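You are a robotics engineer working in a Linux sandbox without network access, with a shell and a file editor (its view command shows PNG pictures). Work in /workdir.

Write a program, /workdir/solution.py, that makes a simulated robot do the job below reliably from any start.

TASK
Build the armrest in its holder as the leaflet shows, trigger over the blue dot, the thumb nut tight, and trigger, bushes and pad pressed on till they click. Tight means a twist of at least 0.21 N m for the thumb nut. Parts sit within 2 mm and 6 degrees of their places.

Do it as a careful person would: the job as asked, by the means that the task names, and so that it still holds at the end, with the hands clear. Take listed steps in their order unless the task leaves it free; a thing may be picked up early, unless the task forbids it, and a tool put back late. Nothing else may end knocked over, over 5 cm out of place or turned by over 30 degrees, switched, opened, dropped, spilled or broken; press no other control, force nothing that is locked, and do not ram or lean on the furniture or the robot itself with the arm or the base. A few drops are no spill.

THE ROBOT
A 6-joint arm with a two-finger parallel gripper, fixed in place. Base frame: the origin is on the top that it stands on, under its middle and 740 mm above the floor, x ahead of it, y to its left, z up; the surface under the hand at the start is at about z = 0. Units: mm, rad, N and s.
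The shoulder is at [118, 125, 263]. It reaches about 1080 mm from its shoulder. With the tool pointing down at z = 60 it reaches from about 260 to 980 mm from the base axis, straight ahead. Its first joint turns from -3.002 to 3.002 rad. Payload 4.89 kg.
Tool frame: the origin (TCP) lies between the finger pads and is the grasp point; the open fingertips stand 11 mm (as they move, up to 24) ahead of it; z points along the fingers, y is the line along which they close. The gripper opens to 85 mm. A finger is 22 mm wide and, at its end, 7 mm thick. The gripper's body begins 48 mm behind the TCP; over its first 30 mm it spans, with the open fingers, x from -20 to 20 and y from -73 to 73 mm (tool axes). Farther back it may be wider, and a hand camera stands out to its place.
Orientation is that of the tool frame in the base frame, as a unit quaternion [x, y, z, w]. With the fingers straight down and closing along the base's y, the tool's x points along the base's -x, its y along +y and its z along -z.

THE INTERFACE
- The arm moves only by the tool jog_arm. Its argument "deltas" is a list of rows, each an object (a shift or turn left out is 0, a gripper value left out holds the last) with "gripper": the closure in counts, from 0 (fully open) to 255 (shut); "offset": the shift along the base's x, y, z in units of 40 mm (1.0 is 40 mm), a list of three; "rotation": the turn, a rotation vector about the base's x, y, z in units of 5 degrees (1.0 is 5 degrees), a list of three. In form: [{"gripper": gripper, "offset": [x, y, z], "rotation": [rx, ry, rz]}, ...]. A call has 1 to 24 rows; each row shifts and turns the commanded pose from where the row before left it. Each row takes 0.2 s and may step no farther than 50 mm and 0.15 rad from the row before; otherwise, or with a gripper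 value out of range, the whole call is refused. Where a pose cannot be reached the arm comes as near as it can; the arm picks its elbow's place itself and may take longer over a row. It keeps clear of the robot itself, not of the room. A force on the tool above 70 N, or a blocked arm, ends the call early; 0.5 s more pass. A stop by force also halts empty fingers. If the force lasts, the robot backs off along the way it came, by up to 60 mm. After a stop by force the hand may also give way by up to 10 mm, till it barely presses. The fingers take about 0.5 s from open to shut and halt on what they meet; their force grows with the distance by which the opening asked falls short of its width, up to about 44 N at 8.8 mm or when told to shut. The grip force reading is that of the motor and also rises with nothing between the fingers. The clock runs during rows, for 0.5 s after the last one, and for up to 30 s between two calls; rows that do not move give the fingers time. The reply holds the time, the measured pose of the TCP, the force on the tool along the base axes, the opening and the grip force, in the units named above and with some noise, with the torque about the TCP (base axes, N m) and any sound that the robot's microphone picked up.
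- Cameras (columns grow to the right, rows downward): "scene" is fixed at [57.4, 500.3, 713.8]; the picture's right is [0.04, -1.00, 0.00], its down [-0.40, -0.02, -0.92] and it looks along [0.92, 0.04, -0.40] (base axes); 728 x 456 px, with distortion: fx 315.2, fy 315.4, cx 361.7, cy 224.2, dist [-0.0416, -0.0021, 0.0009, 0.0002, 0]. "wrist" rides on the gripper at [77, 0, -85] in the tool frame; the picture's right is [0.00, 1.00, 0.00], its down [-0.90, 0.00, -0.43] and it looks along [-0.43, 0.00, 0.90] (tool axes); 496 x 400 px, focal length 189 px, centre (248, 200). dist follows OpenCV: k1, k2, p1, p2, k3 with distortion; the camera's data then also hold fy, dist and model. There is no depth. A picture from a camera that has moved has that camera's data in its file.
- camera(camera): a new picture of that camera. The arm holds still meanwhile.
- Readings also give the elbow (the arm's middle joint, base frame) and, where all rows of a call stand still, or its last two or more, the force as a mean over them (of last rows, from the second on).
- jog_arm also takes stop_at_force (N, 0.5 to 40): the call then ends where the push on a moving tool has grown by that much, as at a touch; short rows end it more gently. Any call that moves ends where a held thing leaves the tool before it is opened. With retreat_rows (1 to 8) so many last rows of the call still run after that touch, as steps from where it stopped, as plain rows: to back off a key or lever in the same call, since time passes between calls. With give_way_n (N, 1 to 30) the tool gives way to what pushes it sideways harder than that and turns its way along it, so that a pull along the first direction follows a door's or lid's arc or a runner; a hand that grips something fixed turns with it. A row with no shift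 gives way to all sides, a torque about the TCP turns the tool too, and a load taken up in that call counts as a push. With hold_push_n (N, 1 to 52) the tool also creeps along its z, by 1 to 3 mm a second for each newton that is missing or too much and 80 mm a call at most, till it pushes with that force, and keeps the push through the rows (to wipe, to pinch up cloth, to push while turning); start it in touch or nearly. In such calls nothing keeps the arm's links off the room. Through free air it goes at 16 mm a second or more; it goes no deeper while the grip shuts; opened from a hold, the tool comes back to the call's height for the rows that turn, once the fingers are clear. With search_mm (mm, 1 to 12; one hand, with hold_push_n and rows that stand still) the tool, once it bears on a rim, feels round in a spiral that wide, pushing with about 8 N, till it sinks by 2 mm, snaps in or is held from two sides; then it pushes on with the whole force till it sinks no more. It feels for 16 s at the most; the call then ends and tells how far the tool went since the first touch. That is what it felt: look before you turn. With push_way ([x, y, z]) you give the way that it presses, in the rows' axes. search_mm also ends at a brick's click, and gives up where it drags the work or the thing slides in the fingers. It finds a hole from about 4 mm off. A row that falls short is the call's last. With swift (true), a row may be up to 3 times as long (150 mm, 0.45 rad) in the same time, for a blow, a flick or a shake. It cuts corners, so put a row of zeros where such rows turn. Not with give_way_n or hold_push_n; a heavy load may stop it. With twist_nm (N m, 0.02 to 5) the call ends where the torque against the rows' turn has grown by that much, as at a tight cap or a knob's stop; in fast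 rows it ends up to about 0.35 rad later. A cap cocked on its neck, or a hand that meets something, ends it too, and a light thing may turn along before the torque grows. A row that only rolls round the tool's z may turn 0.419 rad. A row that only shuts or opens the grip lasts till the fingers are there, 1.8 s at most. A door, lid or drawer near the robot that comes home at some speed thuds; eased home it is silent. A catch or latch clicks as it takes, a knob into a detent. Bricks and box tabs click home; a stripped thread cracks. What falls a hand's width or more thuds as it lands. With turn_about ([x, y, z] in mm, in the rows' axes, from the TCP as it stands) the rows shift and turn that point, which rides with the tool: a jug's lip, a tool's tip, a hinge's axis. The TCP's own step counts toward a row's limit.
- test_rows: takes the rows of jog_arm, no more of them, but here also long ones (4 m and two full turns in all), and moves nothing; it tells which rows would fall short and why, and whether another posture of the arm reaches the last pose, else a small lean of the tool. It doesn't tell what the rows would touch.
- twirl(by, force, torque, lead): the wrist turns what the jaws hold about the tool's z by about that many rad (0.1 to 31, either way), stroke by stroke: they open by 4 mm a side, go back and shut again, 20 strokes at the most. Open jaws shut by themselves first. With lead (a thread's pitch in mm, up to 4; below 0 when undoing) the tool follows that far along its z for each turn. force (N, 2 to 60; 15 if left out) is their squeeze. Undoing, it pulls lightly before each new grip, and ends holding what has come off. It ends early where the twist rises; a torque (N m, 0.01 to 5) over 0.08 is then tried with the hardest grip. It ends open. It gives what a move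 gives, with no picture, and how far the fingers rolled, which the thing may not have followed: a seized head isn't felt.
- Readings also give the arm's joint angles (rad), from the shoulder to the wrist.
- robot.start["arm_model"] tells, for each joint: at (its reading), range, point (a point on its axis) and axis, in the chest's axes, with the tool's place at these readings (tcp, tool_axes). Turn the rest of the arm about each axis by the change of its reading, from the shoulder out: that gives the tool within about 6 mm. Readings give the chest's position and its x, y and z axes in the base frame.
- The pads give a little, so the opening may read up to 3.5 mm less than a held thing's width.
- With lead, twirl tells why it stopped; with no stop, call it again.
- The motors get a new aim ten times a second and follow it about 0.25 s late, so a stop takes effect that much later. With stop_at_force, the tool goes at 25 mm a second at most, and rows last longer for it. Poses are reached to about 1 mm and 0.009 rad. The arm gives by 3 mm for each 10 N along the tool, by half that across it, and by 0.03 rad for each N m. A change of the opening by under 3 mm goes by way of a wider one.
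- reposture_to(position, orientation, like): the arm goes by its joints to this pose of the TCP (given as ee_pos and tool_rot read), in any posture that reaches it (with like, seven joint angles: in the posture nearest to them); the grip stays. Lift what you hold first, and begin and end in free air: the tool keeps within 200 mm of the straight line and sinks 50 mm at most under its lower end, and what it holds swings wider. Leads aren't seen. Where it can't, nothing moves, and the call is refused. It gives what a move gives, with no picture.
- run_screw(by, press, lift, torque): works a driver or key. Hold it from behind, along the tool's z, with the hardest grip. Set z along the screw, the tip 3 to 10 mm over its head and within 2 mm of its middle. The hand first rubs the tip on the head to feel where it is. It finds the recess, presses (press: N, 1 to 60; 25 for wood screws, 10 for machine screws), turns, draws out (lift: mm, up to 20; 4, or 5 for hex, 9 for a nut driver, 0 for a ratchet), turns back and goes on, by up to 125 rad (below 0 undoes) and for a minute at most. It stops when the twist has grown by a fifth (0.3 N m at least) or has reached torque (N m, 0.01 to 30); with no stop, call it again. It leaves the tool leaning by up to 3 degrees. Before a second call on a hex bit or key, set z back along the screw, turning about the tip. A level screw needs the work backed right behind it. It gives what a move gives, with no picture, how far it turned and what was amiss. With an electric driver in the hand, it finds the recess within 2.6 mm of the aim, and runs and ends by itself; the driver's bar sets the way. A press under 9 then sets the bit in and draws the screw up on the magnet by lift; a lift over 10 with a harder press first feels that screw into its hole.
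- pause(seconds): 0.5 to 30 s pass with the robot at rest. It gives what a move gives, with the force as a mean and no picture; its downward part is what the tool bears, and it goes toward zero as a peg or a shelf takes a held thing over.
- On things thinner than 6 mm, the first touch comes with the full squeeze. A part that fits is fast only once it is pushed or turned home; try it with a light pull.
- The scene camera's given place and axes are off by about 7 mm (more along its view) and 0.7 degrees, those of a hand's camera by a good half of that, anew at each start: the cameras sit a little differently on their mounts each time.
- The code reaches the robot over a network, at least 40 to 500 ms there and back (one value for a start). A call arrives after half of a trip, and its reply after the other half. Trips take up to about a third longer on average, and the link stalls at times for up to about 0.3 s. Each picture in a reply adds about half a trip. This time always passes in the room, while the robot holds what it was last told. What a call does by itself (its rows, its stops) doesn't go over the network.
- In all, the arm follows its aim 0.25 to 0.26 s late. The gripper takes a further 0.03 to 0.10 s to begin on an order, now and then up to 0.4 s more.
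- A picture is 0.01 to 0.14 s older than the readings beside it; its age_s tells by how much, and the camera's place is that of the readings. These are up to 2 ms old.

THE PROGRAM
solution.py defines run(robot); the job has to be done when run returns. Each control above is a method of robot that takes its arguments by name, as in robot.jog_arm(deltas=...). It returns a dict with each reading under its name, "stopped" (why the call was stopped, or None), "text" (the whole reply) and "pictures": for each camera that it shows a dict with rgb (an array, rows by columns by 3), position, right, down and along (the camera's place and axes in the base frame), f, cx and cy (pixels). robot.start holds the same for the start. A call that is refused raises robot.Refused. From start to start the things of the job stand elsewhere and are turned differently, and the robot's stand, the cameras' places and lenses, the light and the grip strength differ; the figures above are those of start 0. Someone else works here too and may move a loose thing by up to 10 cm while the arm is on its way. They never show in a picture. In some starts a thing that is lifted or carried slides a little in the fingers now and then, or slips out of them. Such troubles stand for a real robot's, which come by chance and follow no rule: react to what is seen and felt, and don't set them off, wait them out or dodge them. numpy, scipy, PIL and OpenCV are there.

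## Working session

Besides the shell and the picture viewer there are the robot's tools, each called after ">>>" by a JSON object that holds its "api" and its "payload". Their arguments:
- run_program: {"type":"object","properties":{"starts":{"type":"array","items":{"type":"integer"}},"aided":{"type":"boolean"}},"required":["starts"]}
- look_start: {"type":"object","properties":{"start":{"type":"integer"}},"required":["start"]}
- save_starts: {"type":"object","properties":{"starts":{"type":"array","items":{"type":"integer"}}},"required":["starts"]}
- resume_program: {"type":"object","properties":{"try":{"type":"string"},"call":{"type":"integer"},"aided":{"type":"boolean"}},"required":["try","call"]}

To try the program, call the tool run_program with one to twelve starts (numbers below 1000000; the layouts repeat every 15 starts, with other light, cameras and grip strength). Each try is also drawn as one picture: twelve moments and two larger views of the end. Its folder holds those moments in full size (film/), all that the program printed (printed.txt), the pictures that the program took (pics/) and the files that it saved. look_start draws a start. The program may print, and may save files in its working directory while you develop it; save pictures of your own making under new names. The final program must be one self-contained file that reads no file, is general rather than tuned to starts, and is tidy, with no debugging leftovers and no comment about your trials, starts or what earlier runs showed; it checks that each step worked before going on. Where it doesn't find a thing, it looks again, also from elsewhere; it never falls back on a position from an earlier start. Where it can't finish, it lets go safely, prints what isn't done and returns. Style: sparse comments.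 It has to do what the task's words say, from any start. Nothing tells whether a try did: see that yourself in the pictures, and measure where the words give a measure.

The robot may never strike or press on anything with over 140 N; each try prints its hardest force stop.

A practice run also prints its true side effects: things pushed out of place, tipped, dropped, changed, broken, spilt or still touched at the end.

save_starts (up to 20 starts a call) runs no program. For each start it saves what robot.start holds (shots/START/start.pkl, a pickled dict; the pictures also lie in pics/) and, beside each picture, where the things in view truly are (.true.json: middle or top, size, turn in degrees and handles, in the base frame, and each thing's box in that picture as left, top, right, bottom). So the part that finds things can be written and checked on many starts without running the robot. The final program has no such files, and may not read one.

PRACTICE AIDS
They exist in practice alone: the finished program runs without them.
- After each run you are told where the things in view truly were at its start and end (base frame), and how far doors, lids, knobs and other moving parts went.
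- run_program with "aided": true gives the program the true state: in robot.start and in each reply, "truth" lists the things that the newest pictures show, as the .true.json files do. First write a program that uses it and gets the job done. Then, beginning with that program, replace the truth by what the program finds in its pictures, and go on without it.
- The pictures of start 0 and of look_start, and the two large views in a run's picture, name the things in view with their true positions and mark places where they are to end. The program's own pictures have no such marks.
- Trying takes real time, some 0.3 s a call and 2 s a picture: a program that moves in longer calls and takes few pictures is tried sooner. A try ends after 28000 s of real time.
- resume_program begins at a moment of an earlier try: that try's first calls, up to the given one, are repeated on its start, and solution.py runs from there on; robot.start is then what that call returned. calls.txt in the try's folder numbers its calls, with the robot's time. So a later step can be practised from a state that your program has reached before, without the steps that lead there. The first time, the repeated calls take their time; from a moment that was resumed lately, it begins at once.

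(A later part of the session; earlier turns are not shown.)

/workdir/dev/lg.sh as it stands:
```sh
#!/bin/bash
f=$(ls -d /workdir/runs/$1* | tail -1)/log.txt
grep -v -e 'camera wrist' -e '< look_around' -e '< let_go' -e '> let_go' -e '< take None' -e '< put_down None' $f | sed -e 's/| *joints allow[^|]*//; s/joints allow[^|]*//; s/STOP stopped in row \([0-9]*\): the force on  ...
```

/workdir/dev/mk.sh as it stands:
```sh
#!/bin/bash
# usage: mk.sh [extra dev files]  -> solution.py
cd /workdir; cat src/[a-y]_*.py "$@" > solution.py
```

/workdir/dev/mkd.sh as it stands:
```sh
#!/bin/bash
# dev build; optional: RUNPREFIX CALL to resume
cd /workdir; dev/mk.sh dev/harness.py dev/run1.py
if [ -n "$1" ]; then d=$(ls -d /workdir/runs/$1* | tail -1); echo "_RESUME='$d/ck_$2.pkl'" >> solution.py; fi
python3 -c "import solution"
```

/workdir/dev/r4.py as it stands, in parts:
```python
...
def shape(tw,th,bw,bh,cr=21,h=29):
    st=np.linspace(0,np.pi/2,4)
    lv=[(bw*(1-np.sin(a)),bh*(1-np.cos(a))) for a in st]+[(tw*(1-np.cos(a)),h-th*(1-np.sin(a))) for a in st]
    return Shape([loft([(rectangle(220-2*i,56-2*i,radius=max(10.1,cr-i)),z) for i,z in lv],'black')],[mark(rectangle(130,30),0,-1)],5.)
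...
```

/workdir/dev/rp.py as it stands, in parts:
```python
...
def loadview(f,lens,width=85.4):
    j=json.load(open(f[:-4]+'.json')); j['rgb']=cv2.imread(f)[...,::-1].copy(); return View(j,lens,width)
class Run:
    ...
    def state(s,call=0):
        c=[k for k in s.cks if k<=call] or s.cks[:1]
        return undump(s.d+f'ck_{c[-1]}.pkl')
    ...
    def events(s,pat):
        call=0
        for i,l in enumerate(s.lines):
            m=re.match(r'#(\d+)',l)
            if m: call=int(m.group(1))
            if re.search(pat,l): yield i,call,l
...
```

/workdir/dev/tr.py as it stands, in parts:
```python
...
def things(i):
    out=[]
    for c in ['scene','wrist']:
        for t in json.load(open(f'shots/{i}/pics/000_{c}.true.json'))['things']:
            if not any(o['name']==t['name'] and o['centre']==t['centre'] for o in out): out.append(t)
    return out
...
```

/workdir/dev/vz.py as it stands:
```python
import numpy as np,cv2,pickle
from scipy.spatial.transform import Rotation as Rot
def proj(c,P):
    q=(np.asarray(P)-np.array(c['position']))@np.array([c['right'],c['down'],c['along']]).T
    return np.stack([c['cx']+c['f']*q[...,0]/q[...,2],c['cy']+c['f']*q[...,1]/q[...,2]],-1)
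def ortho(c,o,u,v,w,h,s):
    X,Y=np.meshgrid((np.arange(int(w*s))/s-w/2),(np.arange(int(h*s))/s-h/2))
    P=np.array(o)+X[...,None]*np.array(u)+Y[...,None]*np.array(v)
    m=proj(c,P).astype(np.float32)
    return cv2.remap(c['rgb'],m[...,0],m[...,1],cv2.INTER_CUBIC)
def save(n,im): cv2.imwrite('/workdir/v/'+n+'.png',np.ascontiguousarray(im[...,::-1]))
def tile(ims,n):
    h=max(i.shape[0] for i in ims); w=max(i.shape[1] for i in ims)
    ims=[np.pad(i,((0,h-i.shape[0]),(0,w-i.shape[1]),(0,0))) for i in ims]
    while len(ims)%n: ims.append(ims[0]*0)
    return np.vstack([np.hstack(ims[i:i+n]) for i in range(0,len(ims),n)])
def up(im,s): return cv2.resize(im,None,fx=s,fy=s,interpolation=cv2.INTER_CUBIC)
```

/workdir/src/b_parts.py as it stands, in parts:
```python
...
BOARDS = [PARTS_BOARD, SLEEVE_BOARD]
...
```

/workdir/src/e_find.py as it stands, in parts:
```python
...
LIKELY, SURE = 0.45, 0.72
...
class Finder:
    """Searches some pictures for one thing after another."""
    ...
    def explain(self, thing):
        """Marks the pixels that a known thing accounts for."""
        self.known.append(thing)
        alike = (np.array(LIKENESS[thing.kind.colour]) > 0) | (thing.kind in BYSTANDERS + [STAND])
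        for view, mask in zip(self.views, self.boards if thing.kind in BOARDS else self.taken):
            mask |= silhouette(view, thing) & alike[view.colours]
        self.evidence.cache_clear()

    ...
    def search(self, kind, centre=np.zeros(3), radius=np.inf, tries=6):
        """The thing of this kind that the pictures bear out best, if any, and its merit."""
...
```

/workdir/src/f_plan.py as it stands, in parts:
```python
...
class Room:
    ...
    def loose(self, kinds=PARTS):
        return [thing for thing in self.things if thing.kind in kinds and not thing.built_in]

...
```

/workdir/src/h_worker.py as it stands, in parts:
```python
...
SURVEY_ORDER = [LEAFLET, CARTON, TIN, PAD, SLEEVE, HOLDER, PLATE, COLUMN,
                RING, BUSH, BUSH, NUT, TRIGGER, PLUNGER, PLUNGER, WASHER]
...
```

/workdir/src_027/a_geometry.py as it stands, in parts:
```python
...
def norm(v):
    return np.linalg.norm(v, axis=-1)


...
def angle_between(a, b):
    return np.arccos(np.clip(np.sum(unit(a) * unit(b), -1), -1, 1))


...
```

```bash
cd /workdir/dev && cat > q14.py <<'EOF'
# survey regression
from rp import *
import time
for pre in sys.argv[1:]:
    r=Run(pre); w=r.state(0); truth=list(w.room.things)
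    i1=[i for i,c,l in r.events('< look_around')][0]
    idx=[k for k,c in enumerate(r.cams) if c[0]<i1][:-4]
    V=[loadview(r.files[k],w.lens,r.cams[k][2]) for k in idx]
    w.room.things=w.room.loose(BOARDS); f=Finder(V,w.room); out=[]; t0=time.time()
    for kind in SURVEY_ORDER:
        t,m=f.search(kind)
        if m>LIKELY:
            w.room.things.append(t); f.explain(t)
            o=min([x for x in truth if x.kind is kind],key=lambda x:norm(x.middle-t.middle),default=None)
            d=norm(o.middle-t.middle) if o else -1; a=np.degrees(min(angle_between(o.up,s*t.up) for s in (1,-1))) if o else 0
            if m<.82 or d>3 or d<0 or a>10: out.append(f'{kind.name} {m:.2f} d{d:.0f} a{a:.0f}')
        elif any(x.kind is kind for x in truth): out.append(f'{kind.name} MISSED {m:.2f}')
    print(pre,len(V),f'{time.time()-t0:.0f}s',' | '.join(out),flush=True)
EOF
(python3 q14.py 027_start40 027_start42 027_start43 027_start44 026_start30 026_start31 > /tmp/a1 &  python3 q14.py 027_start45 027_start46 027_start47 026_start32 026_start33 026_start36 > /tmp/a2; wait); cat /tmp/a1 /tmp/a2
```

```text
027_start40 13 30s 
027_start42 13 28s 
027_start43 13 38s column 0.79 d0 a0 | ball plunger 0.78 d0 a0
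027_start44 14 26s 
026_start30 12 27s leaflet 1.09 d15 a0 | swivel plate 1.03 d22 a7
026_start31 13 26s leaflet 1.12 d16 a0
027_start45 12 29s column 0.80 d0 a0 | ball plunger 1.03 d4 a0 | ball plunger 0.93 d6 a90
027_start46 13 26s 
027_start47 15 30s 
026_start32 14 26s leaflet 1.11 d4 a0
026_start33 15 38s leaflet 0.96 d25 a0 | ball plunger 0.74 d0 a0
026_start36 13 26s leaflet 1.09 d23 a0
```

```bash
cd /workdir && dev/mkd.sh 027_start45 493 && tail -2 solution.py
```

```text
    print('cpu',round(_tm.process_time()))
_RESUME='/workdir/runs/027_start45/ck_493.pkl'
```

>>> {"api": "resume_program", "payload": {"try": "runs/027_start45", "call": 493}}

```text
start 45: the program ran to its end; ended at 2489 s after 625 calls; force stops 0; side effects: none; picture: runs/028_start45/film.png
truly, at the start (base frame, mm): armrest column middle [901.0, -75.0, 60.0], turned 26.0 degrees; armrest sleeve middle [1112.0, 74.0, 68.0], turned -68.0 degrees; ball plunger middle [732.0, 157.0, 8.0], turned 80.0 degrees; ball plunger middle [724.0, 32.0, 20.0], turned -9.0 degrees; glide ring middle [504.0, 111.0, 26.0], turned -176.0 degrees; swivel plate middle [722.0, -80.0, 17.0], turned -176.0 degrees; steel washer middle [689.0, 49.0, 25.0], turned -176.0 degrees; height trigger middle [603.0, 164.0, 22.0], turned -91.0 degrees; thumb nut middle [731.0, 216.0, 13.0], turned -147.0 degrees; pad bush middle [498.0, -84.0, 20.0], turned -13.0 degrees; pad bush middle [687.0, 221.0, 8.0], turned 150.0 degrees; soft arm pad middle [909.0, 195.0, 24.0], turned -75.0 degrees; small parts board middle [600.0, 38.0, 15.0], turned -176.0 degrees; grease tin middle [370.0, -230.0, 36.0], turned 180.0 degrees; leaflet middle [788.0, -231.0, 133.0], turned -180.0 degrees
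truly, at the end (base frame, mm): armrest column middle [810.0, 160.0, 68.0], turned 0.0 degrees; armrest sleeve middle [871.0, 382.0, 22.0], turned 53.0 degrees; glide ring middle [912.0, 381.0, 21.0], turned 54.0 degrees; swivel plate middle [921.0, 375.0, 23.0], turned 53.0 degrees; height trigger middle [853.0, 325.0, 22.0], turned 53.0 degrees; thumb nut middle [924.0, 372.0, 22.0], turned -126.0 degrees; pad bush middle [498.0, -84.0, 20.0], turned -13.0 degrees; pad bush middle [687.0, 221.0, 8.0], turned 150.0 degrees; soft arm pad middle [696.0, 413.0, 15.0], turned 6.0 degrees; sleeve board middle [1048.0, 109.0, 19.0], turned -175.0 degrees
Stopped: the thumb nut is not to be found. Not built in: thumb nut, pad bush, pad bush, arm pad
cpu 226
```

```bash
cd /workdir && dev/lg.sh 028_start45 190 | head -150
```

```text
#494 1r d=[0,0,0] g0 -> t939.8 p[780.5,144.2,194.4] F[0.5,-0.6,0.2] w84.7 
==== checkpoint thumb nut after call 494 cpu 1
> try_step seat(thumb nut,0)
> study <thumb nut [542.1,312.16,0.11] up[0.1,-0.1]+ yaw59.8>
#495 12r d=[-254.2,139.7,-148.2] g0 -> t943.1 p[526.4,283.9,43.6] F[-0.7,0.1,-0.6] w84.7 
#497 20r d=[44.9,45,2.6] g0 -> t948.2 p[570.3,329,46.8] F[0.4,0.1,0.7] w84.7 
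< recognise True <thumb nut [541.98,312.22,-0.17] up[0.7,-3.1]+ yaw57.5> support 0.77 cpu1
< study [2] cpu1
< plan_build Plan(c0.2 w28 pt[0,0,6] tcp[0,0,26] lean3/1 open46.0/46.0 goal[808.52,160.14,157.08] up[0.2,-0.6]+ yaw-0.1) 
> take <thumb nut [541.98,312.22,-0.17] up[0.7,-3.1]+ yaw57.5> Plan(c0.2 w28 pt[0,0,6] tcp[0,0,26] lean3/1 open46.0/46.0 goal[808.52,160.14,157.08] up[0.2,-0.6]+ yaw-0.1) [2]
#499 3r d=[-26.9,-19.9,14] g0 -> t950.7 p[543.3,307.6,64.7] F[-0.2,-1,-0.1] w84.7 
#500 1r d=[0,0,0] g117 -> t951.8 p[542.8,308,64.8] F[-0.7,-0.2,0.9] w46.1 
#502 2r d=[0.6,1.5,-9] g117 -> t953.2 p[544.1,310.5,55.1] F[0.1,-0.3,0] w46.1 
#503 6r d=[-1.1,0.5,-27.3] g117 {'saf': 6} -> t955.1 p[543,311.6,27.8] F[0.6,-0.1,0.5] w46.1 
#504 2r d=[0,-0.5,-2] g117 -> t956.3 p[542.8,311.2,25.7] F[0.2,-0.3,0.2] w46.1 
#505 1r d=[0.1,-0.1,0.1] g117 -> t957.2 p[542.8,311.3,24.6] F[1.3,-0.1,-0.9] w46.1 
#506 1r d=[0.1,-0.1,0.4] g117 -> t958.1 p[543.7,310.5,25.9] F[-0.9,0.4,0.6] w46.1 
#507 1r d=[0,0,0] g255 -> t959.2 p[543.6,310.5,25.9] F[-1,-0.9,0.2] w27.4 gf26.7 
#508 2r d=[0,0,0] g255 -> t960.4 p[543.6,310.5,25.9] F[-0.5,-0.2,0.9] w27.4 gf26.6 
#509 4r d=[0,0,25] g255 {'saf': 20} -> t962.1 p[542.1,311.3,49] F[0.2,0,-0.2] w27.4 gf27.1 
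> insert seat(thumb nut,0)
#510 14r d=[267.7,-151.2,170.9] g255 -> t965.8 p[811.8,159.8,216.7] F[0,0.4,-0.7] w27.4 gf26.9 
< check_load View held [0.53,-0.02,25.98] up[-0.9,0]- yaw180.0 nominal [0,0,26] up[0,0]- yaw180.0 support 0.60
< follow None <sleeve [808.39,161.04,56.81] up[0.2,-0.6]+ yaw-0.1>
#512 3r d=[-2.1,0.1,-12.9] g255 -> t967.5 p[809.3,158.6,206.8] F[-0.7,-0.4,-1] w27.4 gf26.8 
< check_load View held [0.53,-0.04,25.96] up[-1.7,0]- yaw180.0 nominal [0,0,26] up[0,0]- yaw180.0 support 0.67
< follow None <sleeve [808.31,160.94,56.81] up[0.2,-0.6]+ yaw-0.0>
#514 2r d=[0,1.2,-7] g255 -> t969.0 p[809.2,159.5,200.4] F[-0.4,0.3,-1] w27.4 gf26.5 
#515 1r d=[0,0.2,-0.3] g255 -> t969.9 p[809.2,159.7,200] F[0.3,0.3,-0.3] w27.4 gf26.8 
#516 1r d=[0,0,-0.1] g255 -> t970.8 p[808.7,160.6,199.9] F[-0.2,0.5,-0.4] w27.4 gf26.6 
> feel_in seat(thumb nut,0) 0.00
< height 16.78 
#517 4r d=[0,0,-14.3] g255 {'saf': 4} -> t972.3 p[809.5,160.8,187.7] F[0.4,0.6,-1.2] w27.4 gf27.0 
< height 4.58 
< height 4.58 
< feel_in True 
< insert None 
> tighten seat(thumb nut,0)
< height 4.58 
#518 twirl {'by': 18,'force': 15,'torque': 0.3,'lead': 1.25} -> t1032.6 p[808.3,160.1,190.1] F[-0.4,-0.3,0.1] w41.9 | fingers rolled: 17.994 | strokes: 7
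#519 twirl {'by': 18,'force': 15,'torque': 0.3,'lead': 1.25} -> t1070.8 p[809.7,157.2,193.7] F[0.6,0,-0.3] w0.0 gf16.5 STOP the grip shut on nothing | fingers rolled: 6.632 | strokes: 3 | st
#520 3r d=[0,0,35] g255 -> t1072.0 p[809.4,157.5,228.7] F[-0.4,-0.1,-0.5] w0.0 gf16.4 
< tighten False 
> sits <thumb nut [808.87,160.71,161.68] up[0.4,-0.4]+ yaw-0.2> seat(thumb nut,0)
#521 1r d=[0,0,0] g0 -> t1073.7 p[809.7,156.6,229.3] F[-0.7,0.2,0.2] w85.2 
#522 2r d=[28.3,19.9,-26.1] g0 -> t1075.0 p[839.6,176.2,204.5] F[0.4,-0.9,-0.4] w85.2 
#524 15r d=[-33.8,29.4,-16.9] g0 -> t1079.2 p[805,205.9,184.9] F[0.1,-0.2,-0.1] w85.2 
< follow None <sleeve [808.14,160.85,56.84] up[0.4,-0.9]+ yaw0.2>
< sits True <thumb nut [808.78,160.73,157.05] up[0,-1.7]+ yaw0.7> off[0,1.3,-0.1] support 0.78
< try_step False cpu2
> try_step seat(thumb nut,0)
> study <thumb nut [808.78,160.73,157.05] up[0,-1.7]+ yaw0.7>
#526 5r d=[-12,-16.6,18.3] g0 -> t1081.4 p[792.3,190.5,205.4] F[-0.4,-0.3,0.1] w85.2 
#528 11r d=[-24.1,-10,-17.8] g0 -> t1084.7 p[770.1,180.5,187.7] F[0.6,0.2,0.4] w85.2 
< recognise True <thumb nut [808.96,161.08,157.45] yaw-2.2> support 0.76 cpu3
< study [2] cpu3
< plan_build Plan(c2.5 w28 pt[0,0,6] tcp[0,0,28.5] lean0/1 open46.0/46.0 goal[808.77,159.34,157.12] up[0.4,-0.9]+ yaw0.2) 
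> take <thumb nut [808.96,161.08,157.45] yaw-2.2> Plan(c2.5 w28 pt[0,0,6] tcp[0,0,28.5] lean0/1 open46.0/46.0 goal[808.77,159.34,157.12] up[0.4,-0.9]+ yaw0.2) [2]
#530 24r d=[37.5,-18.3,32.1] g0 -> t1093.3 p[805.2,161.5,218.5] F[-0.5,-0.2,0.3] w85.2 
#531 1r d=[2.1,-0.8,1.2] g0 -> t1094.2 p[807.7,160.7,220.3] F[-1,-0.5,-0.6] w85.2 
#532 1r d=[0,0,0] g117 -> t1095.3 p[807.7,160.2,219.9] F[-0.3,-0.6,-0.3] w46.6 
#534 2r d=[1.9,1.1,-3.9] g117 -> t1096.7 p[809.1,161.2,215.7] F[-0.4,0.3,0] w46.6 
#535 6r d=[0.5,0.1,-27.7] g117 {'saf': 6} -> t1098.6 p[810.9,162,187.7] F[-0.2,0.5,-0.5] w46.6 
#536 2r d=[-1.3,-0.7,-1.7] g117 -> t1099.7 p[809.1,160.1,186.4] F[-0.4,-0.1,-0.6] w46.6 
#537 1r d=[0.3,0.6,-0.2] g117 -> t1100.6 p[809.9,161,186] F[0.2,0.1,1] w46.6 
#538 1r d=[-0.1,0.1,0] g117 -> t1101.5 p[809.1,161.8,186.3] F[-1.1,-0.2,0.6] w46.6 
#539 1r d=[0,0,0] g255 -> t1103.2 p[809.1,161.7,186.4] F[0,-1.2,0.5] w27.5 gf26.6 
#540 2r d=[0,0,0] g255 -> t1104.3 p[809.1,161.7,186.4] F[0.5,-0.5,-0.1] w27.5 gf26.5 
> tighten seat(thumb nut,0)
< height 0.42 
< height 0.42 
#541 10r d=[0,0,36.3] g255 {'saf': 8} -> t1107.0 p[809.9,160.9,222.4] F[0.6,0.3,0.2] w27.5 gf26.7 
! tighten SETBACK the thumb nut does not catch
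! try_step SETBACK the thumb nut does not catch
> recover 
> put_down [452,434,12.4] up[0,0]- yaw28.1
#542 17r d=[-357.7,273.1,-168.2] g255 -> t1111.2 p[452.1,434.4,53.1] F[0.2,-0.3,-0.1] w27.5 gf26.6 
< check_load View held [-0.55,-0.02,16.78] up[0.6,0]+ yaw-180.0 nominal [0,0,28.5] up[0,0]- yaw180.0 support 0.75
#544 2r d=[-0.1,-0.5,-11.9] g255 -> t1112.7 p[453.1,433.9,41.9] F[0.7,-1.2,-0.7] w27.5 gf27.2 
#545 5r d=[0,0,-15] g255 {'saf': 4} -> t1114.5 p[451.5,434.7,31.2] F[-0.5,0.5,0] w27.5 gf26.3 STOPF5| 
#546 1r d=[0,0,0] g117 -> t1115.6 p[451.5,434.7,31.1] F[-0.4,-0.1,0.2] w45.9 
#547 3r d=[-0.2,-0.1,35] g117 -> t1116.9 p[451.7,436.2,67] F[0.6,0.3,-0.5] w45.9 
< recover None 
> try_step seat(thumb nut,0)
> study <thumb nut [451.41,434.74,14.37] up[-0.2,-0.1]- yaw27.9>
#548 1r d=[0,0,0] g0 -> t1118.0 p[451.7,436.2,66.9] F[-0.1,-0.1,-0.2] w85.1 
#549 2r d=[28.9,15.3,-18.5] g0 -> t1119.2 p[481.3,449.9,46.9] F[-0.5,-0.4,-0.1] w85.1 
#551 20r d=[-45.7,-43.4,1.5] g0 -> t1124.3 p[434,405.7,48.6] F[-0.1,0.1,-0.2] w85.1 
< recognise True <thumb nut [451.08,434.39,14.15] up[-0.3,1.6]- yaw92.2> support 0.74 cpu1
< study [2] cpu1
< plan_build None 
> clear_way <thumb nut [451.08,434.39,14.15] up[-0.3,1.6]- yaw92.2> [808.8,159.3,157.1] function
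< clear_way False 
> set_aside <thumb nut [451.08,434.39,14.15] up[-0.3,1.6]- yaw92.2> [2]
< plan_aside Plan(c16.0 w28 pt[0,0,6] tcp[-14.6,0,-8.8] lean59/30 open46.0/46.0 goal[448.98,428.76,14.41] up[28.6,49.6]+ yaw-3.4) cpu1
> take <thumb nut [451.08,434.39,14.15] up[-0.3,1.6]- yaw92.2> Plan(c16.0 w28 pt[0,0,6] tcp[-14.6,0,-8.8] lean59/30 open46.0/46.0 goal[448.98,428.76,14.41] up[28.6,49.6]+ yaw-3.4) [2]
#553 24r d=[0,0,0] g0 -> t1132.2 p[434.3,406.1,49.1] F[0.8,0.1,0.1] w85.1 
#554 12r d=[32.3,70.7,-7] g0 -> t1135.3 p[466,476.9,41.7] F[-0.7,-0.3,-0.7] w85.1 
#555 1r d=[0,0,0] g117 -> t1136.6 p[466.2,476.7,41.7] F[0.6,-0.2,-0.1] w46.4 
#557 2r d=[-1.2,-4.4,-2.7] g117 -> t1138.1 p[466,472,39.2] F[0.5,0,0.1] w46.4 
#558 6r d=[-8.8,-22.3,-14.8] g117 {'saf': 6} -> t1140.0 p[456.9,450.4,24.7] F[-0.4,1,-0.5] w46.4 
#559 2r d=[-0.3,-2.3,-1.4] g117 -> t1141.1 p[456,448.1,23.4] F[0,-0.3,-0.1] w46.4 
#560 1r d=[0.3,0,0] g117 -> t1142.0 p[456.1,448.2,22.6] F[0.3,0,-0.6] w46.4 
#561 1r d=[0.2,0,0.3] g117 -> t1142.9 p[456.1,448.2,22.7] F[0.2,-0.1,0.6] w46.4 
#562 1r d=[0,0,0] g255 -> t1144.2 p[455.9,448.2,23.5] F[-0.5,0.3,1.6] w28.0 gf26.7 
#563 2r d=[0,0,0] g255 -> t1145.3 p[455.9,448.2,23.5] F[-0.5,-0.8,3.3] w28.0 gf26.6 
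#564 4r d=[0,0,25] g255 {'saf': 20} -> t1147.0 p[457,449,47.7] F[-0.2,0.5,-1] w28.0 gf27.0 
> put_down [448.98,428.76,14.41] up[28.6,49.6]+ yaw-3.4
#565 18r d=[-11.4,-27,6.2] g255 -> t1151.4 p[445.1,418.7,56] F[0,0.2,0.3] w28.0 gf26.8 
< check_load View held [0.13,-0.02,16.53] up[-49.4,0]+ yaw-0.0 nominal [-0.3,0,17] up[-49.6,0]+ yaw0.0 support 0.59
#567 2r d=[0.4,3.2,-15.2] g255 -> t1152.9 p[445.3,423.5,39.7] F[-0.6,0.6,-0.7] w28.0 gf26.6 
#568 5r d=[0,0,-15] g255 {'saf': 4} -> t1154.7 p[445.9,423.4,28.2] F[-0.8,-0.9,0.1] w28.0 gf26.9 STOPF5| 
#569 1r d=[0,0,0] g117 -> t1155.8 p[445.8,423.4,28.1] F[1.1,0.2,0.3] w46.1 
#570 3r d=[-8.9,-15.4,30.1] g117 -> t1157.1 p[436.5,407.7,57.1] F[-0.8,0.4,0.8] w46.1 
< set_aside True cpu2
< try_step False cpu3
> try_step seat(thumb nut,0)
> study <thumb nut [449.38,430.32,13.84] up[28.6,49.7]+ yaw63.7>
#571 1r d=[0,0,0] g0 -> t1158.2 p[436.5,407.7,57] F[0.1,-0.1,-0.6] w85.1 
#572 5r d=[45.1,44.6,-3.1] g0 -> t1160.1 p[482.3,453.2,54.6] F[0.2,0.3,-0.9] w85.1 
#574 20r d=[-45.7,-45.9,-0.7] g0 -> t1165.1 p[436.3,407.2,54.9] F[0.8,-0.7,0.2] w85.1 
< recognise True <thumb nut [449.63,430.5,13.06] up[27.7,50.1]- yaw-22.5> support 0.67 cpu1
< study [2] cpu1
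< plan_build None 
> clear_way <thumb nut [449.63,430.5,13.06] up[27.7,50.1]- yaw-22.5> [808.8,159.3,157.1] function
< clear_way False 
> set_aside <thumb nut [449.63,430.5,13.06] up[27.7,50.1]- yaw-22.5> [2]
< plan_aside Plan(c6.5 w28 pt[0,0,6] tcp[-12,0,25.8] lean46/45 open46.0/46.0 goal[452,434,0.3] yaw40.0) 
> take <thumb nut [449.63,430.5,13.06] up[27.7,50.1]- yaw-22.5> Plan(c6.5 w28 pt[0,0,6] tcp[-12,0,25.8] lean46/45 open46.0/46.0 goal[452,434,0.3] yaw40.0) [2]
#576 24r d=[38.7,62.8,-3.8] g0 -> t1171.9 p[474,469.7,51.6] F[0,0.2,-0.9] w85.1 
#577 3r d=[0,5.4,-1.8] g0 -> t1173.3 p[473.6,475,49.5] F[-0.7,0.5,0.1] w85.1 
#578 1r d=[0,0,0] g117 -> t1174.5 p[473.7,475.1,49.5] F[-0.7,0.8,0.1] w45.8 
#580 2r d=[-0.2,-3.1,-3.7] g117 -> t1176.0 p[473.4,473.4,46] F[-0.3,0.7,0.3] w45.8 
#581 6r d=[-9.7,-18.9,-19.8] g117 {'saf': 6} -> t1177.9 p[465,454.2,25.4] F[1.1,-0.1,-0.5] w45.8 
#582 2r d=[-2,-0.9,-0.6] g117 -> t1179.0 p[463.5,453.2,25.4] F[-0.1,1.1,0.8] w45.8 
#583 1r d=[-0.3,0,-0.3] g117 -> t1179.9 p[462.7,453.9,25.2] F[0.4,-0.2,0.4] w45.8 
#584 1r d=[0.1,-0.2,-0.1] g117 -> t1180.8 p[462.7,453.9,25.2] F[0.2,-0.2,-0.4] w45.8 
#585 1r d=[0,0,0] g255 -> t1182.4 p[463,453.8,25.2] F[-0.4,0.2,0.6] w28.0 gf26.4 
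#586 2r d=[0,0,0] g255 -> t1183.5 p[463,453.9,25.2] F[-0.9,0,0.7] w28.0 gf26.7 
#587 4r d=[0,0,25] g255 {'saf': 20} -> t1185.2 p[463.8,452.5,50.4] F[0.6,-0.1,-0.7] w28.0 gf26.9 
> put_down [452,434,0.3] yaw40.0
#588 24r d=[-12.2,-20.9,40.5] g255 -> t1190.8 p[449.9,433.1,89.7] F[-0.5,0.4,-0.7] w28.0 gf27.0 
#589 1r d=[-8.4,-5.3,-39.4] g255 -> t1191.8 p[441.7,427.1,51] F[0.1,-0.5,-1] w28.0 gf26.7 
< check_load View held [9.74,-0.01,27.34] up[-40.6,0]- yaw-180.0 nominal [9.74,0,26.74] up[-40.5,0]- yaw180.0 support 0.64
#591 2r d=[1.4,-0.9,-12.5] g255 -> t1193.2 p[443.3,426,39.4] F[-0.5,0.6,-0.5] w28.0 gf26.5 
#592 5r d=[0,0,-15] g255 {'saf': 4} -> t1195.0 p[443.4,425.5,29.9] F[0.5,-0.2,0.2] w28.0 gf26.5 STOPF5| 
#593 1r d=[0,0,0] g117 -> t1196.1 p[443.5,425.5,30] F[-0.5,0.1,0.1] w46.1 
#594 3r d=[-18.9,-16,24.7] g117 -> t1197.4 p[424.8,409.9,54.8] F[-0.1,0.2,0] w46.1 
< set_aside True cpu1
< try_step False cpu2
```

```bash
cd /workdir && dev/lg.sh 028_start45 190 | sed -n '151,$p' | grep -v -e '1r d=' -e '2r d=' -e '< study' -e '< follow' | head -130
```

```text
> try_step seat(thumb nut,0)
> study <thumb nut [452.25,433.35,3.67] up[0.2,-0.2]+ yaw40.0>
#596 7r d=[56.6,40.2,-4.9] g0 -> t1200.8 p[481.7,450,50.7] F[0.6,0.4,0.3] w85.0 
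#598 20r d=[-45.2,-44.9,-0.9] g0 -> t1205.9 p[436.6,404.5,49] F[0.6,-0.2,-0.8] w85.0 
< recognise True <thumb nut [453.81,435.02,1.41] up[-1.4,-5.5]+ yaw94.5> support 0.75 cpu1
< plan_build Plan(c0.2 w28 pt[0,0,6] tcp[0,0,26] lean6/1 open46.0/46.0 goal[808.77,159.34,157.12] up[0.4,-0.9]+ yaw0.2) 
> take <thumb nut [453.81,435.02,1.41] up[-1.4,-5.5]+ yaw94.5> Plan(c0.2 w28 pt[0,0,6] tcp[0,0,26] lean6/1 open46.0/46.0 goal[808.77,159.34,157.12] up[0.4,-0.9]+ yaw0.2) [2]
#600 20r d=[16.4,24.9,13.2] g0 -> t1211.7 p[451.9,430.4,62.1] F[0.1,1,-1] w85.0 
#604 6r d=[1.8,2.3,-27.2] g117 {'saf': 6} -> t1216.1 p[455.7,431.2,30.2] F[-0.2,0.4,-1.1] w46.1 
#610 4r d=[0,0,25] g255 {'saf': 20} -> t1223.8 p[454.3,433.6,51.8] F[-0.3,0.4,-0.3] w27.1 gf26.7 
> insert seat(thumb nut,0)
#611 16r d=[356.4,-274.4,168.4] g255 -> t1228.5 p[808.4,159.3,220.3] F[-0.6,-0.3,-0.9] w27.1 gf26.6 
< check_load View held [1.19,-0.02,26.39] up[-0.6,0]- yaw-180.0 nominal [0,0,26] up[0,0]- yaw180.0 support 0.65
#613 3r d=[2.1,0.4,-16] g255 -> t1231.0 p[812,158.3,206] F[0.5,0,-0.7] w27.1 gf27.0 
< check_load View held [1.24,-0.06,26.4] up[-0.8,0]- yaw-180.0 nominal [0,0,26] up[0,0]- yaw180.0 support 0.69
> feel_in seat(thumb nut,0) -0.00
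< height 17.21 
#618 4r d=[0,0,-14.7] g255 {'saf': 4} -> t1235.9 p[811,160.4,191] F[0.5,-0.9,0.5] w27.1 gf26.7 STOPF4| 
< height 7.41 
< height 7.41 
< feel_in True 
< insert None 
> tighten seat(thumb nut,0)
< height 7.41 
#619 twirl {'by': 18,'force': 15,'torque': 0.3,'lead': 1.25} -> t1297.8 p[808.8,160.4,189.1] F[-0.4,0.1,-0.3] w41.2 | fingers rolled: 17.994 | strokes: 7
#620 twirl {'by': 18,'force': 15,'torque': 0.3,'lead': 1.25} -> t1357.2 p[808.9,160.4,188.1] F[0.9,0.8,0] w41.1 | fingers rolled: 16.057 | strokes: 6
#621 twirl {'by': 18,'force': 15,'torque': 0.3,'lead': 1.25} -> t1433.3 p[808.9,160.3,186.4] F[-0.4,0.2,1] w40.4 STOP the twist at the wrist rose to the torque asked for | fingers rolled: 16
#622 3r d=[0,0,35] g133 -> t1434.6 p[809.3,161,219.4] F[-0.8,-0.6,0.3] w40.4 
< tighten True 
> sits <thumb nut [809.45,160.34,164.54] up[0,-0.6]+ yaw0.2> seat(thumb nut,0)
#624 3r d=[33.2,-0.7,-16.4] g0 -> t1437.5 p[841.6,160.9,205.1] F[-0.1,-0.2,0.4] w85.1 
#626 20r d=[-60.6,-17.5,-1.8] g0 -> t1442.5 p[780.1,141.6,203] F[-0.8,-0.8,0.3] w85.1 
< sits False <thumb nut [808.86,159.95,154.48] up[0.8,-0.8]+ yaw0.6> off[0.1,0,-2.7] support 0.67
< try_step False cpu2
> try_step seat(thumb nut,0)
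> study <thumb nut [808.86,159.95,154.48] up[0.8,-0.8]+ yaw0.6>
#630 16r d=[31.7,-29.7,-16.3] g0 -> t1448.3 p[814.3,114.6,183.4] F[0.5,0.1,0.2] w85.1 
< recognise True <thumb nut [808.74,160.1,154.26] yaw98.2> support 0.80 cpu1
< plan_build Plan(c2.6 w28 pt[0,0,6] tcp[0,0,28.5] lean0/1 open46.0/46.0 goal[808.79,159.93,157.14] up[0.4,-0.9]+ yaw0.6) 
> take <thumb nut [808.74,160.1,154.26] yaw98.2> Plan(c2.6 w28 pt[0,0,6] tcp[0,0,28.5] lean0/1 open46.0/46.0 goal[808.79,159.93,157.14] up[0.4,-0.9]+ yaw0.6) [2]
#632 10r d=[-4.9,45.8,34.4] g0 -> t1452.4 p[809.5,160.3,219.7] F[0,1.1,0.8] w85.1 
#636 6r d=[-0.8,-0.7,-28.3] g117 {'saf': 6} -> t1456.8 p[808.9,158.6,184.2] F[0.1,-0.7,1.6] w46.0 
#642 4r d=[0,0,25] g255 {'saf': 20} -> t1464.5 p[809.3,160.8,207.7] F[-0.6,-2.1,-5.6] w26.8 gf26.8 
> insert seat(thumb nut,0)
< check_load View held [-0.54,-0.01,28.26] up[-0.1,0]- yaw180.0 nominal [0,0,28.5] up[0,0]- yaw180.0 support 0.61
#645 3r d=[-1.1,0.7,-14.9] g255 -> t1467.2 p[808.6,160,208.8] F[0.3,-2.3,0.4] w27.4 gf26.5 
< check_load View held [-0.74,-0.03,28.17] up[0.3,0]- yaw180.0 nominal [0,0,28.5] up[0,0]- yaw180.0 support 0.67
> feel_in seat(thumb nut,0) -0.00
< height 15.94 
#650 4r d=[0,0,-13.5] g255 {'saf': 4} -> t1472.1 p[808.5,159.6,188.7] F[0.7,0.3,-2.2] w27.4 gf27.0 
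< height 3.34 
< height 3.34 
< feel_in True 
< insert None 
> tighten seat(thumb nut,0)
< height 3.34 
< height 3.34 
#651 9r d=[0,0,33.4] g255 {'saf': 8} -> t1474.5 p[808.5,160.6,220.7] F[1,-0.5,-6.3] w27.4 gf27.1 
! tighten SETBACK the thumb nut does not catch
! try_step SETBACK the thumb nut does not catch
> recover 
> put_down [452,434,12.4] up[0,0]- yaw28.1
#652 14r d=[-356.4,273.4,-167.2] g255 -> t1476.8 p[761.5,243.9,211.1] F[0.5,-0.2,0] w0.1 gf22.1 STOP stopped in row 6: the held thing left the tool; the commanded pose is | heard: thud,thud
> lose <thumb nut [761.54,243.63,194.99] up[0.4,-0.2]- yaw6.7> [761.6,243.6,188.9]
< lose None 
! put_down SETBACK the thumb nut slipped out of the fingers
< recover None 
> try_step seat(thumb nut,0)
> seek thumb nut
#654 5r d=[-20.1,12.2,-64] g0 -> t1480.1 p[741.6,257.3,145.8] F[-0.3,0,0.6] w85.2 
#656 16r d=[41.4,-1.4,1.3] g0 -> t1484.3 p[783.3,254.6,148.5] F[0,-0.2,0.2] w85.2 
#658 9r d=[-21,77.4,-28.3] g0 -> t1487.1 p[761.4,331.5,120.9] F[0,-0.2,0.2] w85.2 
#660 4r d=[100.6,-77.6,-60.2] g0 -> t1490.1 p[863.6,251.8,61.7] F[-0.3,-0.5,1.1] w85.2 
#662 20r d=[14.8,63.6,-1] g0 -> t1495.2 p[877.8,318.4,59.4] F[1.2,0.3,-0.4] w85.2 
< recognise False <thumb nut [860.95,280.55,21.11] up[3.1,57.1]- yaw17.9> support 0.36 cpu5
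#665 4r d=[-112,-43.3,44.5] g0 -> t1503.9 p[768.3,276,190.3] F[-0.7,0,0.2] w85.2 
#667 4r d=[-104.1,-118.5,2.6] g0 -> t1505.8 p[661.1,155.1,195.1] F[0.3,0.4,0] w85.2 
#669 6r d=[-89.3,61.2,-2.2] g0 -> t1508.0 p[569.8,216.5,192.2] F[0,-0.3,-0.7] w85.2 
#671 16r d=[218,159,-22.4] g0 -> t1512.2 p[790.1,377.7,168.5] F[0.7,0.7,0.8] w85.2 
#673 24r d=[41.7,-89.9,17.7] g0 -> t1518.1 p[832.2,286.1,185.9] F[-0.4,0,-1.1] w85.2 
#674 14r d=[-7.5,-58.2,21.8] g0 -> t1521.6 p[823.8,227.2,207.1] F[-0.2,-0.5,0.7] w85.2 
#676 4r d=[150.9,13.7,-37.3] g0 -> t1523.5 p[975.8,241.3,171.4] F[-0.3,0,-0.7] w85.2 
#678 5r d=[-132.8,58.8,-109.4] g0 -> t1530.3 p[842.6,297.9,59.4] F[0,0.1,-0.6] w85.2 
#680 24r d=[61.9,18.7,72.6] g0 -> t1536.3 p[903.8,319.7,132.3] F[0.1,-0.3,-1] w85.2 
< recognise False <thumb nut [874.76,305.9,21.91] up[4.7,-57.1]+ yaw92.9> support 0.21 cpu4
#684 4r d=[-32.2,70,48.4] g0 -> t1545.7 p[871.8,390.4,192.8] F[-0.2,-0.3,-0.4] w85.2 
#686 6r d=[15.3,-237,0.1] g0 -> t1548.6 p[887.9,150.6,195] F[0.4,-0.1,0.2] w85.2 
#688 9r d=[-99.2,-242.8,-2.1] g0 -> t1551.5 p[790.2,-91.1,189.5] F[-0.1,0.1,0] w85.2 
#690 17r d=[141.1,13,-32.4] g0 -> t1556.0 p[928.1,-77.1,158.5] F[0.6,-0.2,0.2] w85.2 
#692 18r d=[-324.7,394.4,49.5] g0 -> t1560.6 p[604.6,318.7,208.8] F[0.4,0.2,-0.3] w85.2 
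#694 9r d=[-311.4,136.9,-23.6] g0 -> t1563.5 p[290.2,455.1,183.2] F[0.4,0.4,0.6] w85.2 
#696 19r d=[170.6,-227.1,9.7] g0 -> t1568.3 p[465.2,226.2,193.8] F[0.2,0.2,0.7] w85.2 
#698 6r d=[-236,-28.8,-12.4] g0 -> t1570.5 p[228.6,198.5,181.9] F[-0.6,0.7,0.8] w85.2 
#700 7r d=[113.3,-245.1,11] g0 -> t1573.0 p[339.6,-47.6,193.4] F[0.6,0.2,0.4] w85.2 
#702 5r d=[-25.8,-177.5,-31] g0 -> t1575.1 p[314.6,-223.4,162.3] F[0.2,-0.2,-0.2] w85.2 
#704 13r d=[161.9,29.5,19.1] g0 -> t1578.8 p[477.5,-195.3,179.7] F[0.3,-0.2,0.2] w85.2 
#706 24r d=[316.5,678.5,-9.9] g0 -> t1584.8 p[796.4,485.4,171] F[-0.1,-0.1,-0.1] w85.2 
#710 24r d=[-87.3,-84.2,17.7] g0 -> t1593.9 p[895.5,-26,188.1] F[-0.9,0.3,-0.3] w85.2 
#711 14r d=[-59.2,-39.9,22.7] g0 -> t1597.4 p[835.7,-65.2,209.7] F[-0.5,0.4,0.2] w85.2 
! seek SETBACK the thumb nut is not to be found
! try_step SETBACK the thumb nut is not to be found
> recover 
< recover None 
> try_step seat(thumb nut,0)
> seek thumb nut
#713 14r d=[-86.3,378,-78.2] g0 -> t1609.2 p[750.2,311.2,132] F[-0.1,-1,-0.5] w85.2 
#717 17r d=[-8.7,30,-11.5] g0 -> t1617.1 p[685.6,289.9,120.5] F[-0.1,0.7,-0.6] w85.2 
#719 8r d=[224.6,8.4,-62.4] g0 -> t1622.8 p[910,294.2,57] F[-0.5,0.4,0.3] w85.2 
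#721 20r d=[-61.2,-12.4,1.1] g0 -> t1627.9 p[847.6,285,57.3] F[-0.8,-0.6,0.9] w85.2 
< recognise False <thumb nut [876.73,304.1,17.96] up[-0.8,-57.3]- yaw-91.9> support 0.23 cpu2
#723 3r d=[0,0,88.1] g0 -> t1632.5 p[846.7,285.8,145] F[-0.9,-0.2,0] w85.2 
#724 4r d=[-103,-33.2,63] g0 -> t1634.2 p[745,253.8,207.8] F[-0.2,0,-0.4] w85.2 
#726 4r d=[143.6,16.5,-38] g0 -> t1636.0 p[889.2,269.3,172] F[0,0.4,-0.6] w85.2 
#730 6r d=[27.7,-174.1,12.9] g0 -> t1641.4 p[679.2,208.5,193.5] F[-0.1,-1,-0.2] w85.2 
#732 16r d=[25.7,-25.9,-12.1] g0 -> t1645.7 p[704.9,182.3,182] F[0,-0.3,0.1] w85.2 
#734 24r d=[192.7,-105.2,10.9] g0 -> t1651.5 p[898.2,75.6,189.5] F[-0.6,-0.2,-1.1] w85.2 
#736 10r d=[-2.7,222.5,-127.5] g0 -> t1662.0 p[896.6,299.2,63.4] F[0.2,-0.1,-0.2] w85.2 
#738 20r d=[-62.6,-17.5,-1.4] g0 -> t1667.0 p[832.8,281.8,63.5] F[0.1,-0.1,0.3] w85.2 
< recognise False <thumb nut [857.07,294.2,21.91] up[45.5,34.8]+ yaw-143.7> support 0.35 cpu5
#741 5r d=[61.5,96.1,23.5] g0 -> t1676.9 p[896.2,377,169.7] F[0.8,0.4,1.2] w85.2 
#743 5r d=[-152.5,-124.4,38.3] g0 -> t1678.8 p[743.6,253.2,207.8] F[0.4,-0.2,-1] w85.2 
#745 10r d=[242.5,-192.6,-38] g0 -> t1682.0 p[983.6,61,171.7] F[-0.4,0.3,-0.4] w85.2 
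#747 7r d=[-157,-202.7,36.3] g0 -> t1684.5 p[829.2,-140.7,204.2] F[-0.4,0.6,0.1] w85.2 
#749 18r d=[63.6,95.8,-11.3] g0 -> t1689.1 p[890.2,-45.6,194.9] F[0.6,-0.4,-0.1] w85.2 
#751 7r d=[-101.5,-46.6,-2] g0 -> t1691.6 p[788.7,-93.8,192.5] F[-0.2,0.4,0] w85.2 
#753 13r d=[82.6,485.2,0.4] g0 -> t1696.0 p[872,387.9,194.1] F[0.2,-0.3,0.4] w85.2 
#757 20r d=[-552,532.2,19] g0 -> t1705.7 p[456,450.8,211.5] F[0,0.7,0.6] w85.2 
#759 14r d=[44.5,-494,-3.5] g0 -> t1709.6 p[500.4,-44.3,207.4] F[1,0.4,1] w85.2 
#761 8r d=[-140.7,-148.8,-26] g0 -> t1712.2 p[360.8,-192.8,179.4] F[0.1,-0.6,-0.1] w85.2 
#763 15r d=[-50.6,278.2,-17] g0 -> t1716.2 p[308.1,84.6,163.3] F[1,0.1,0.8] w85.2 
```

View /workdir/runs/028_start45/film.png

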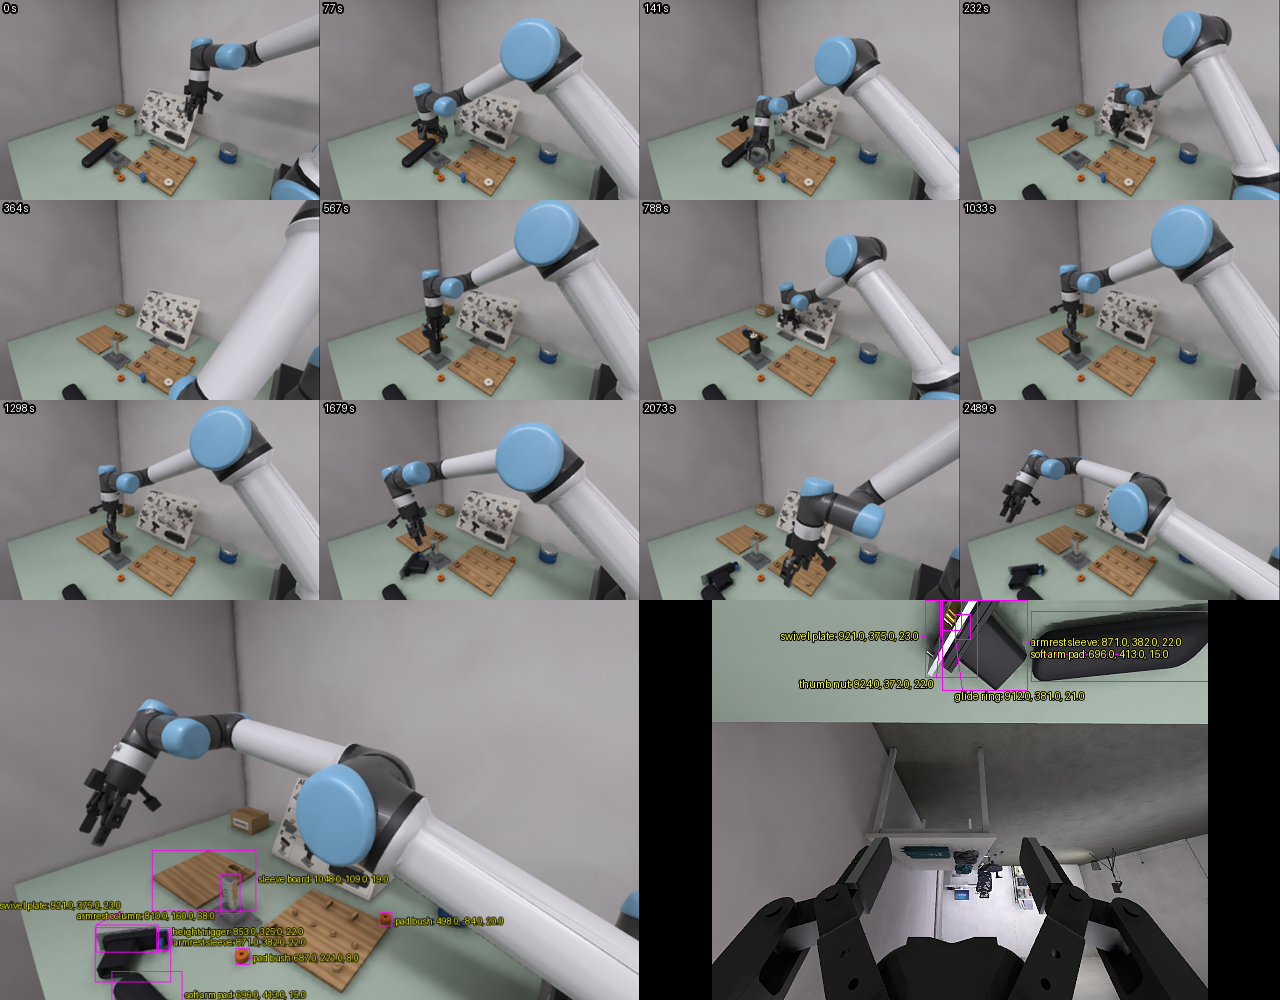

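```bash
cd /workdir && ls runs/028_start45/o*.png | head -30 | xargs -n1 basename | tr '\n' ' '; cat dev/sh2.py; python3 - <<'EOF'
import cv2,glob,numpy as np
d='/workdir/runs/028_start45/'
fs=[f for p in ['o511','o513','o525','o529','o543','o612','o614','o627'] for f in glob.glob(d+p+'*')]
ims=[cv2.imread(f) for f in fs]
t=[i[:,k:k+400] for i in ims for k in range(0,i.shape[1],400)]
t+=[np.zeros_like(t[0])]*(-len(t)%4)
cv2.imwrite('/workdir/v/a.png',np.vstack([np.hstack(t[k:k+4]) for k in range(0,len(t),4)]))
EOF
```

```text
o1004_recog.png o1059_recog.png o1083_recog.png o1117_recog.png o498_recog.png o511_load.png o513_load.png o525_sits.png o529_recog.png o543_load.png o552_recog.png o566_load.png o575_recog.png o590_load.png o599_recog.png o612_load.png o614_load.png o627_sits.png o631_recog.png o644_load.png o646_load.png o663_recog.png o682_recog.png o722_recog.png o739_recog.png o773_recog.png o784_recog.png o801_recog.png o854_recog.png o888_recog.png import sys,glob,cv2,numpy as np
sys.path.insert(0,'/workdir/dev')
from vz import *
ims=[]
for a in sys.argv[1:]:
    r,n=a.split(':'); d=sorted(glob.glob('/workdir/runs/'+r+'*'))[-1]
    for f in sorted(glob.glob(f'{d}/{n}*.png')):
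        im=cv2.imread(f)[...,::-1]; ims+=[im[:,i:i+400] for i in range(0,im.shape[1],400)] if im.shape[1]%400==0 else [im]
save('a',tile(ims,4 if ims[0].shape[1]==400 else 3))
```

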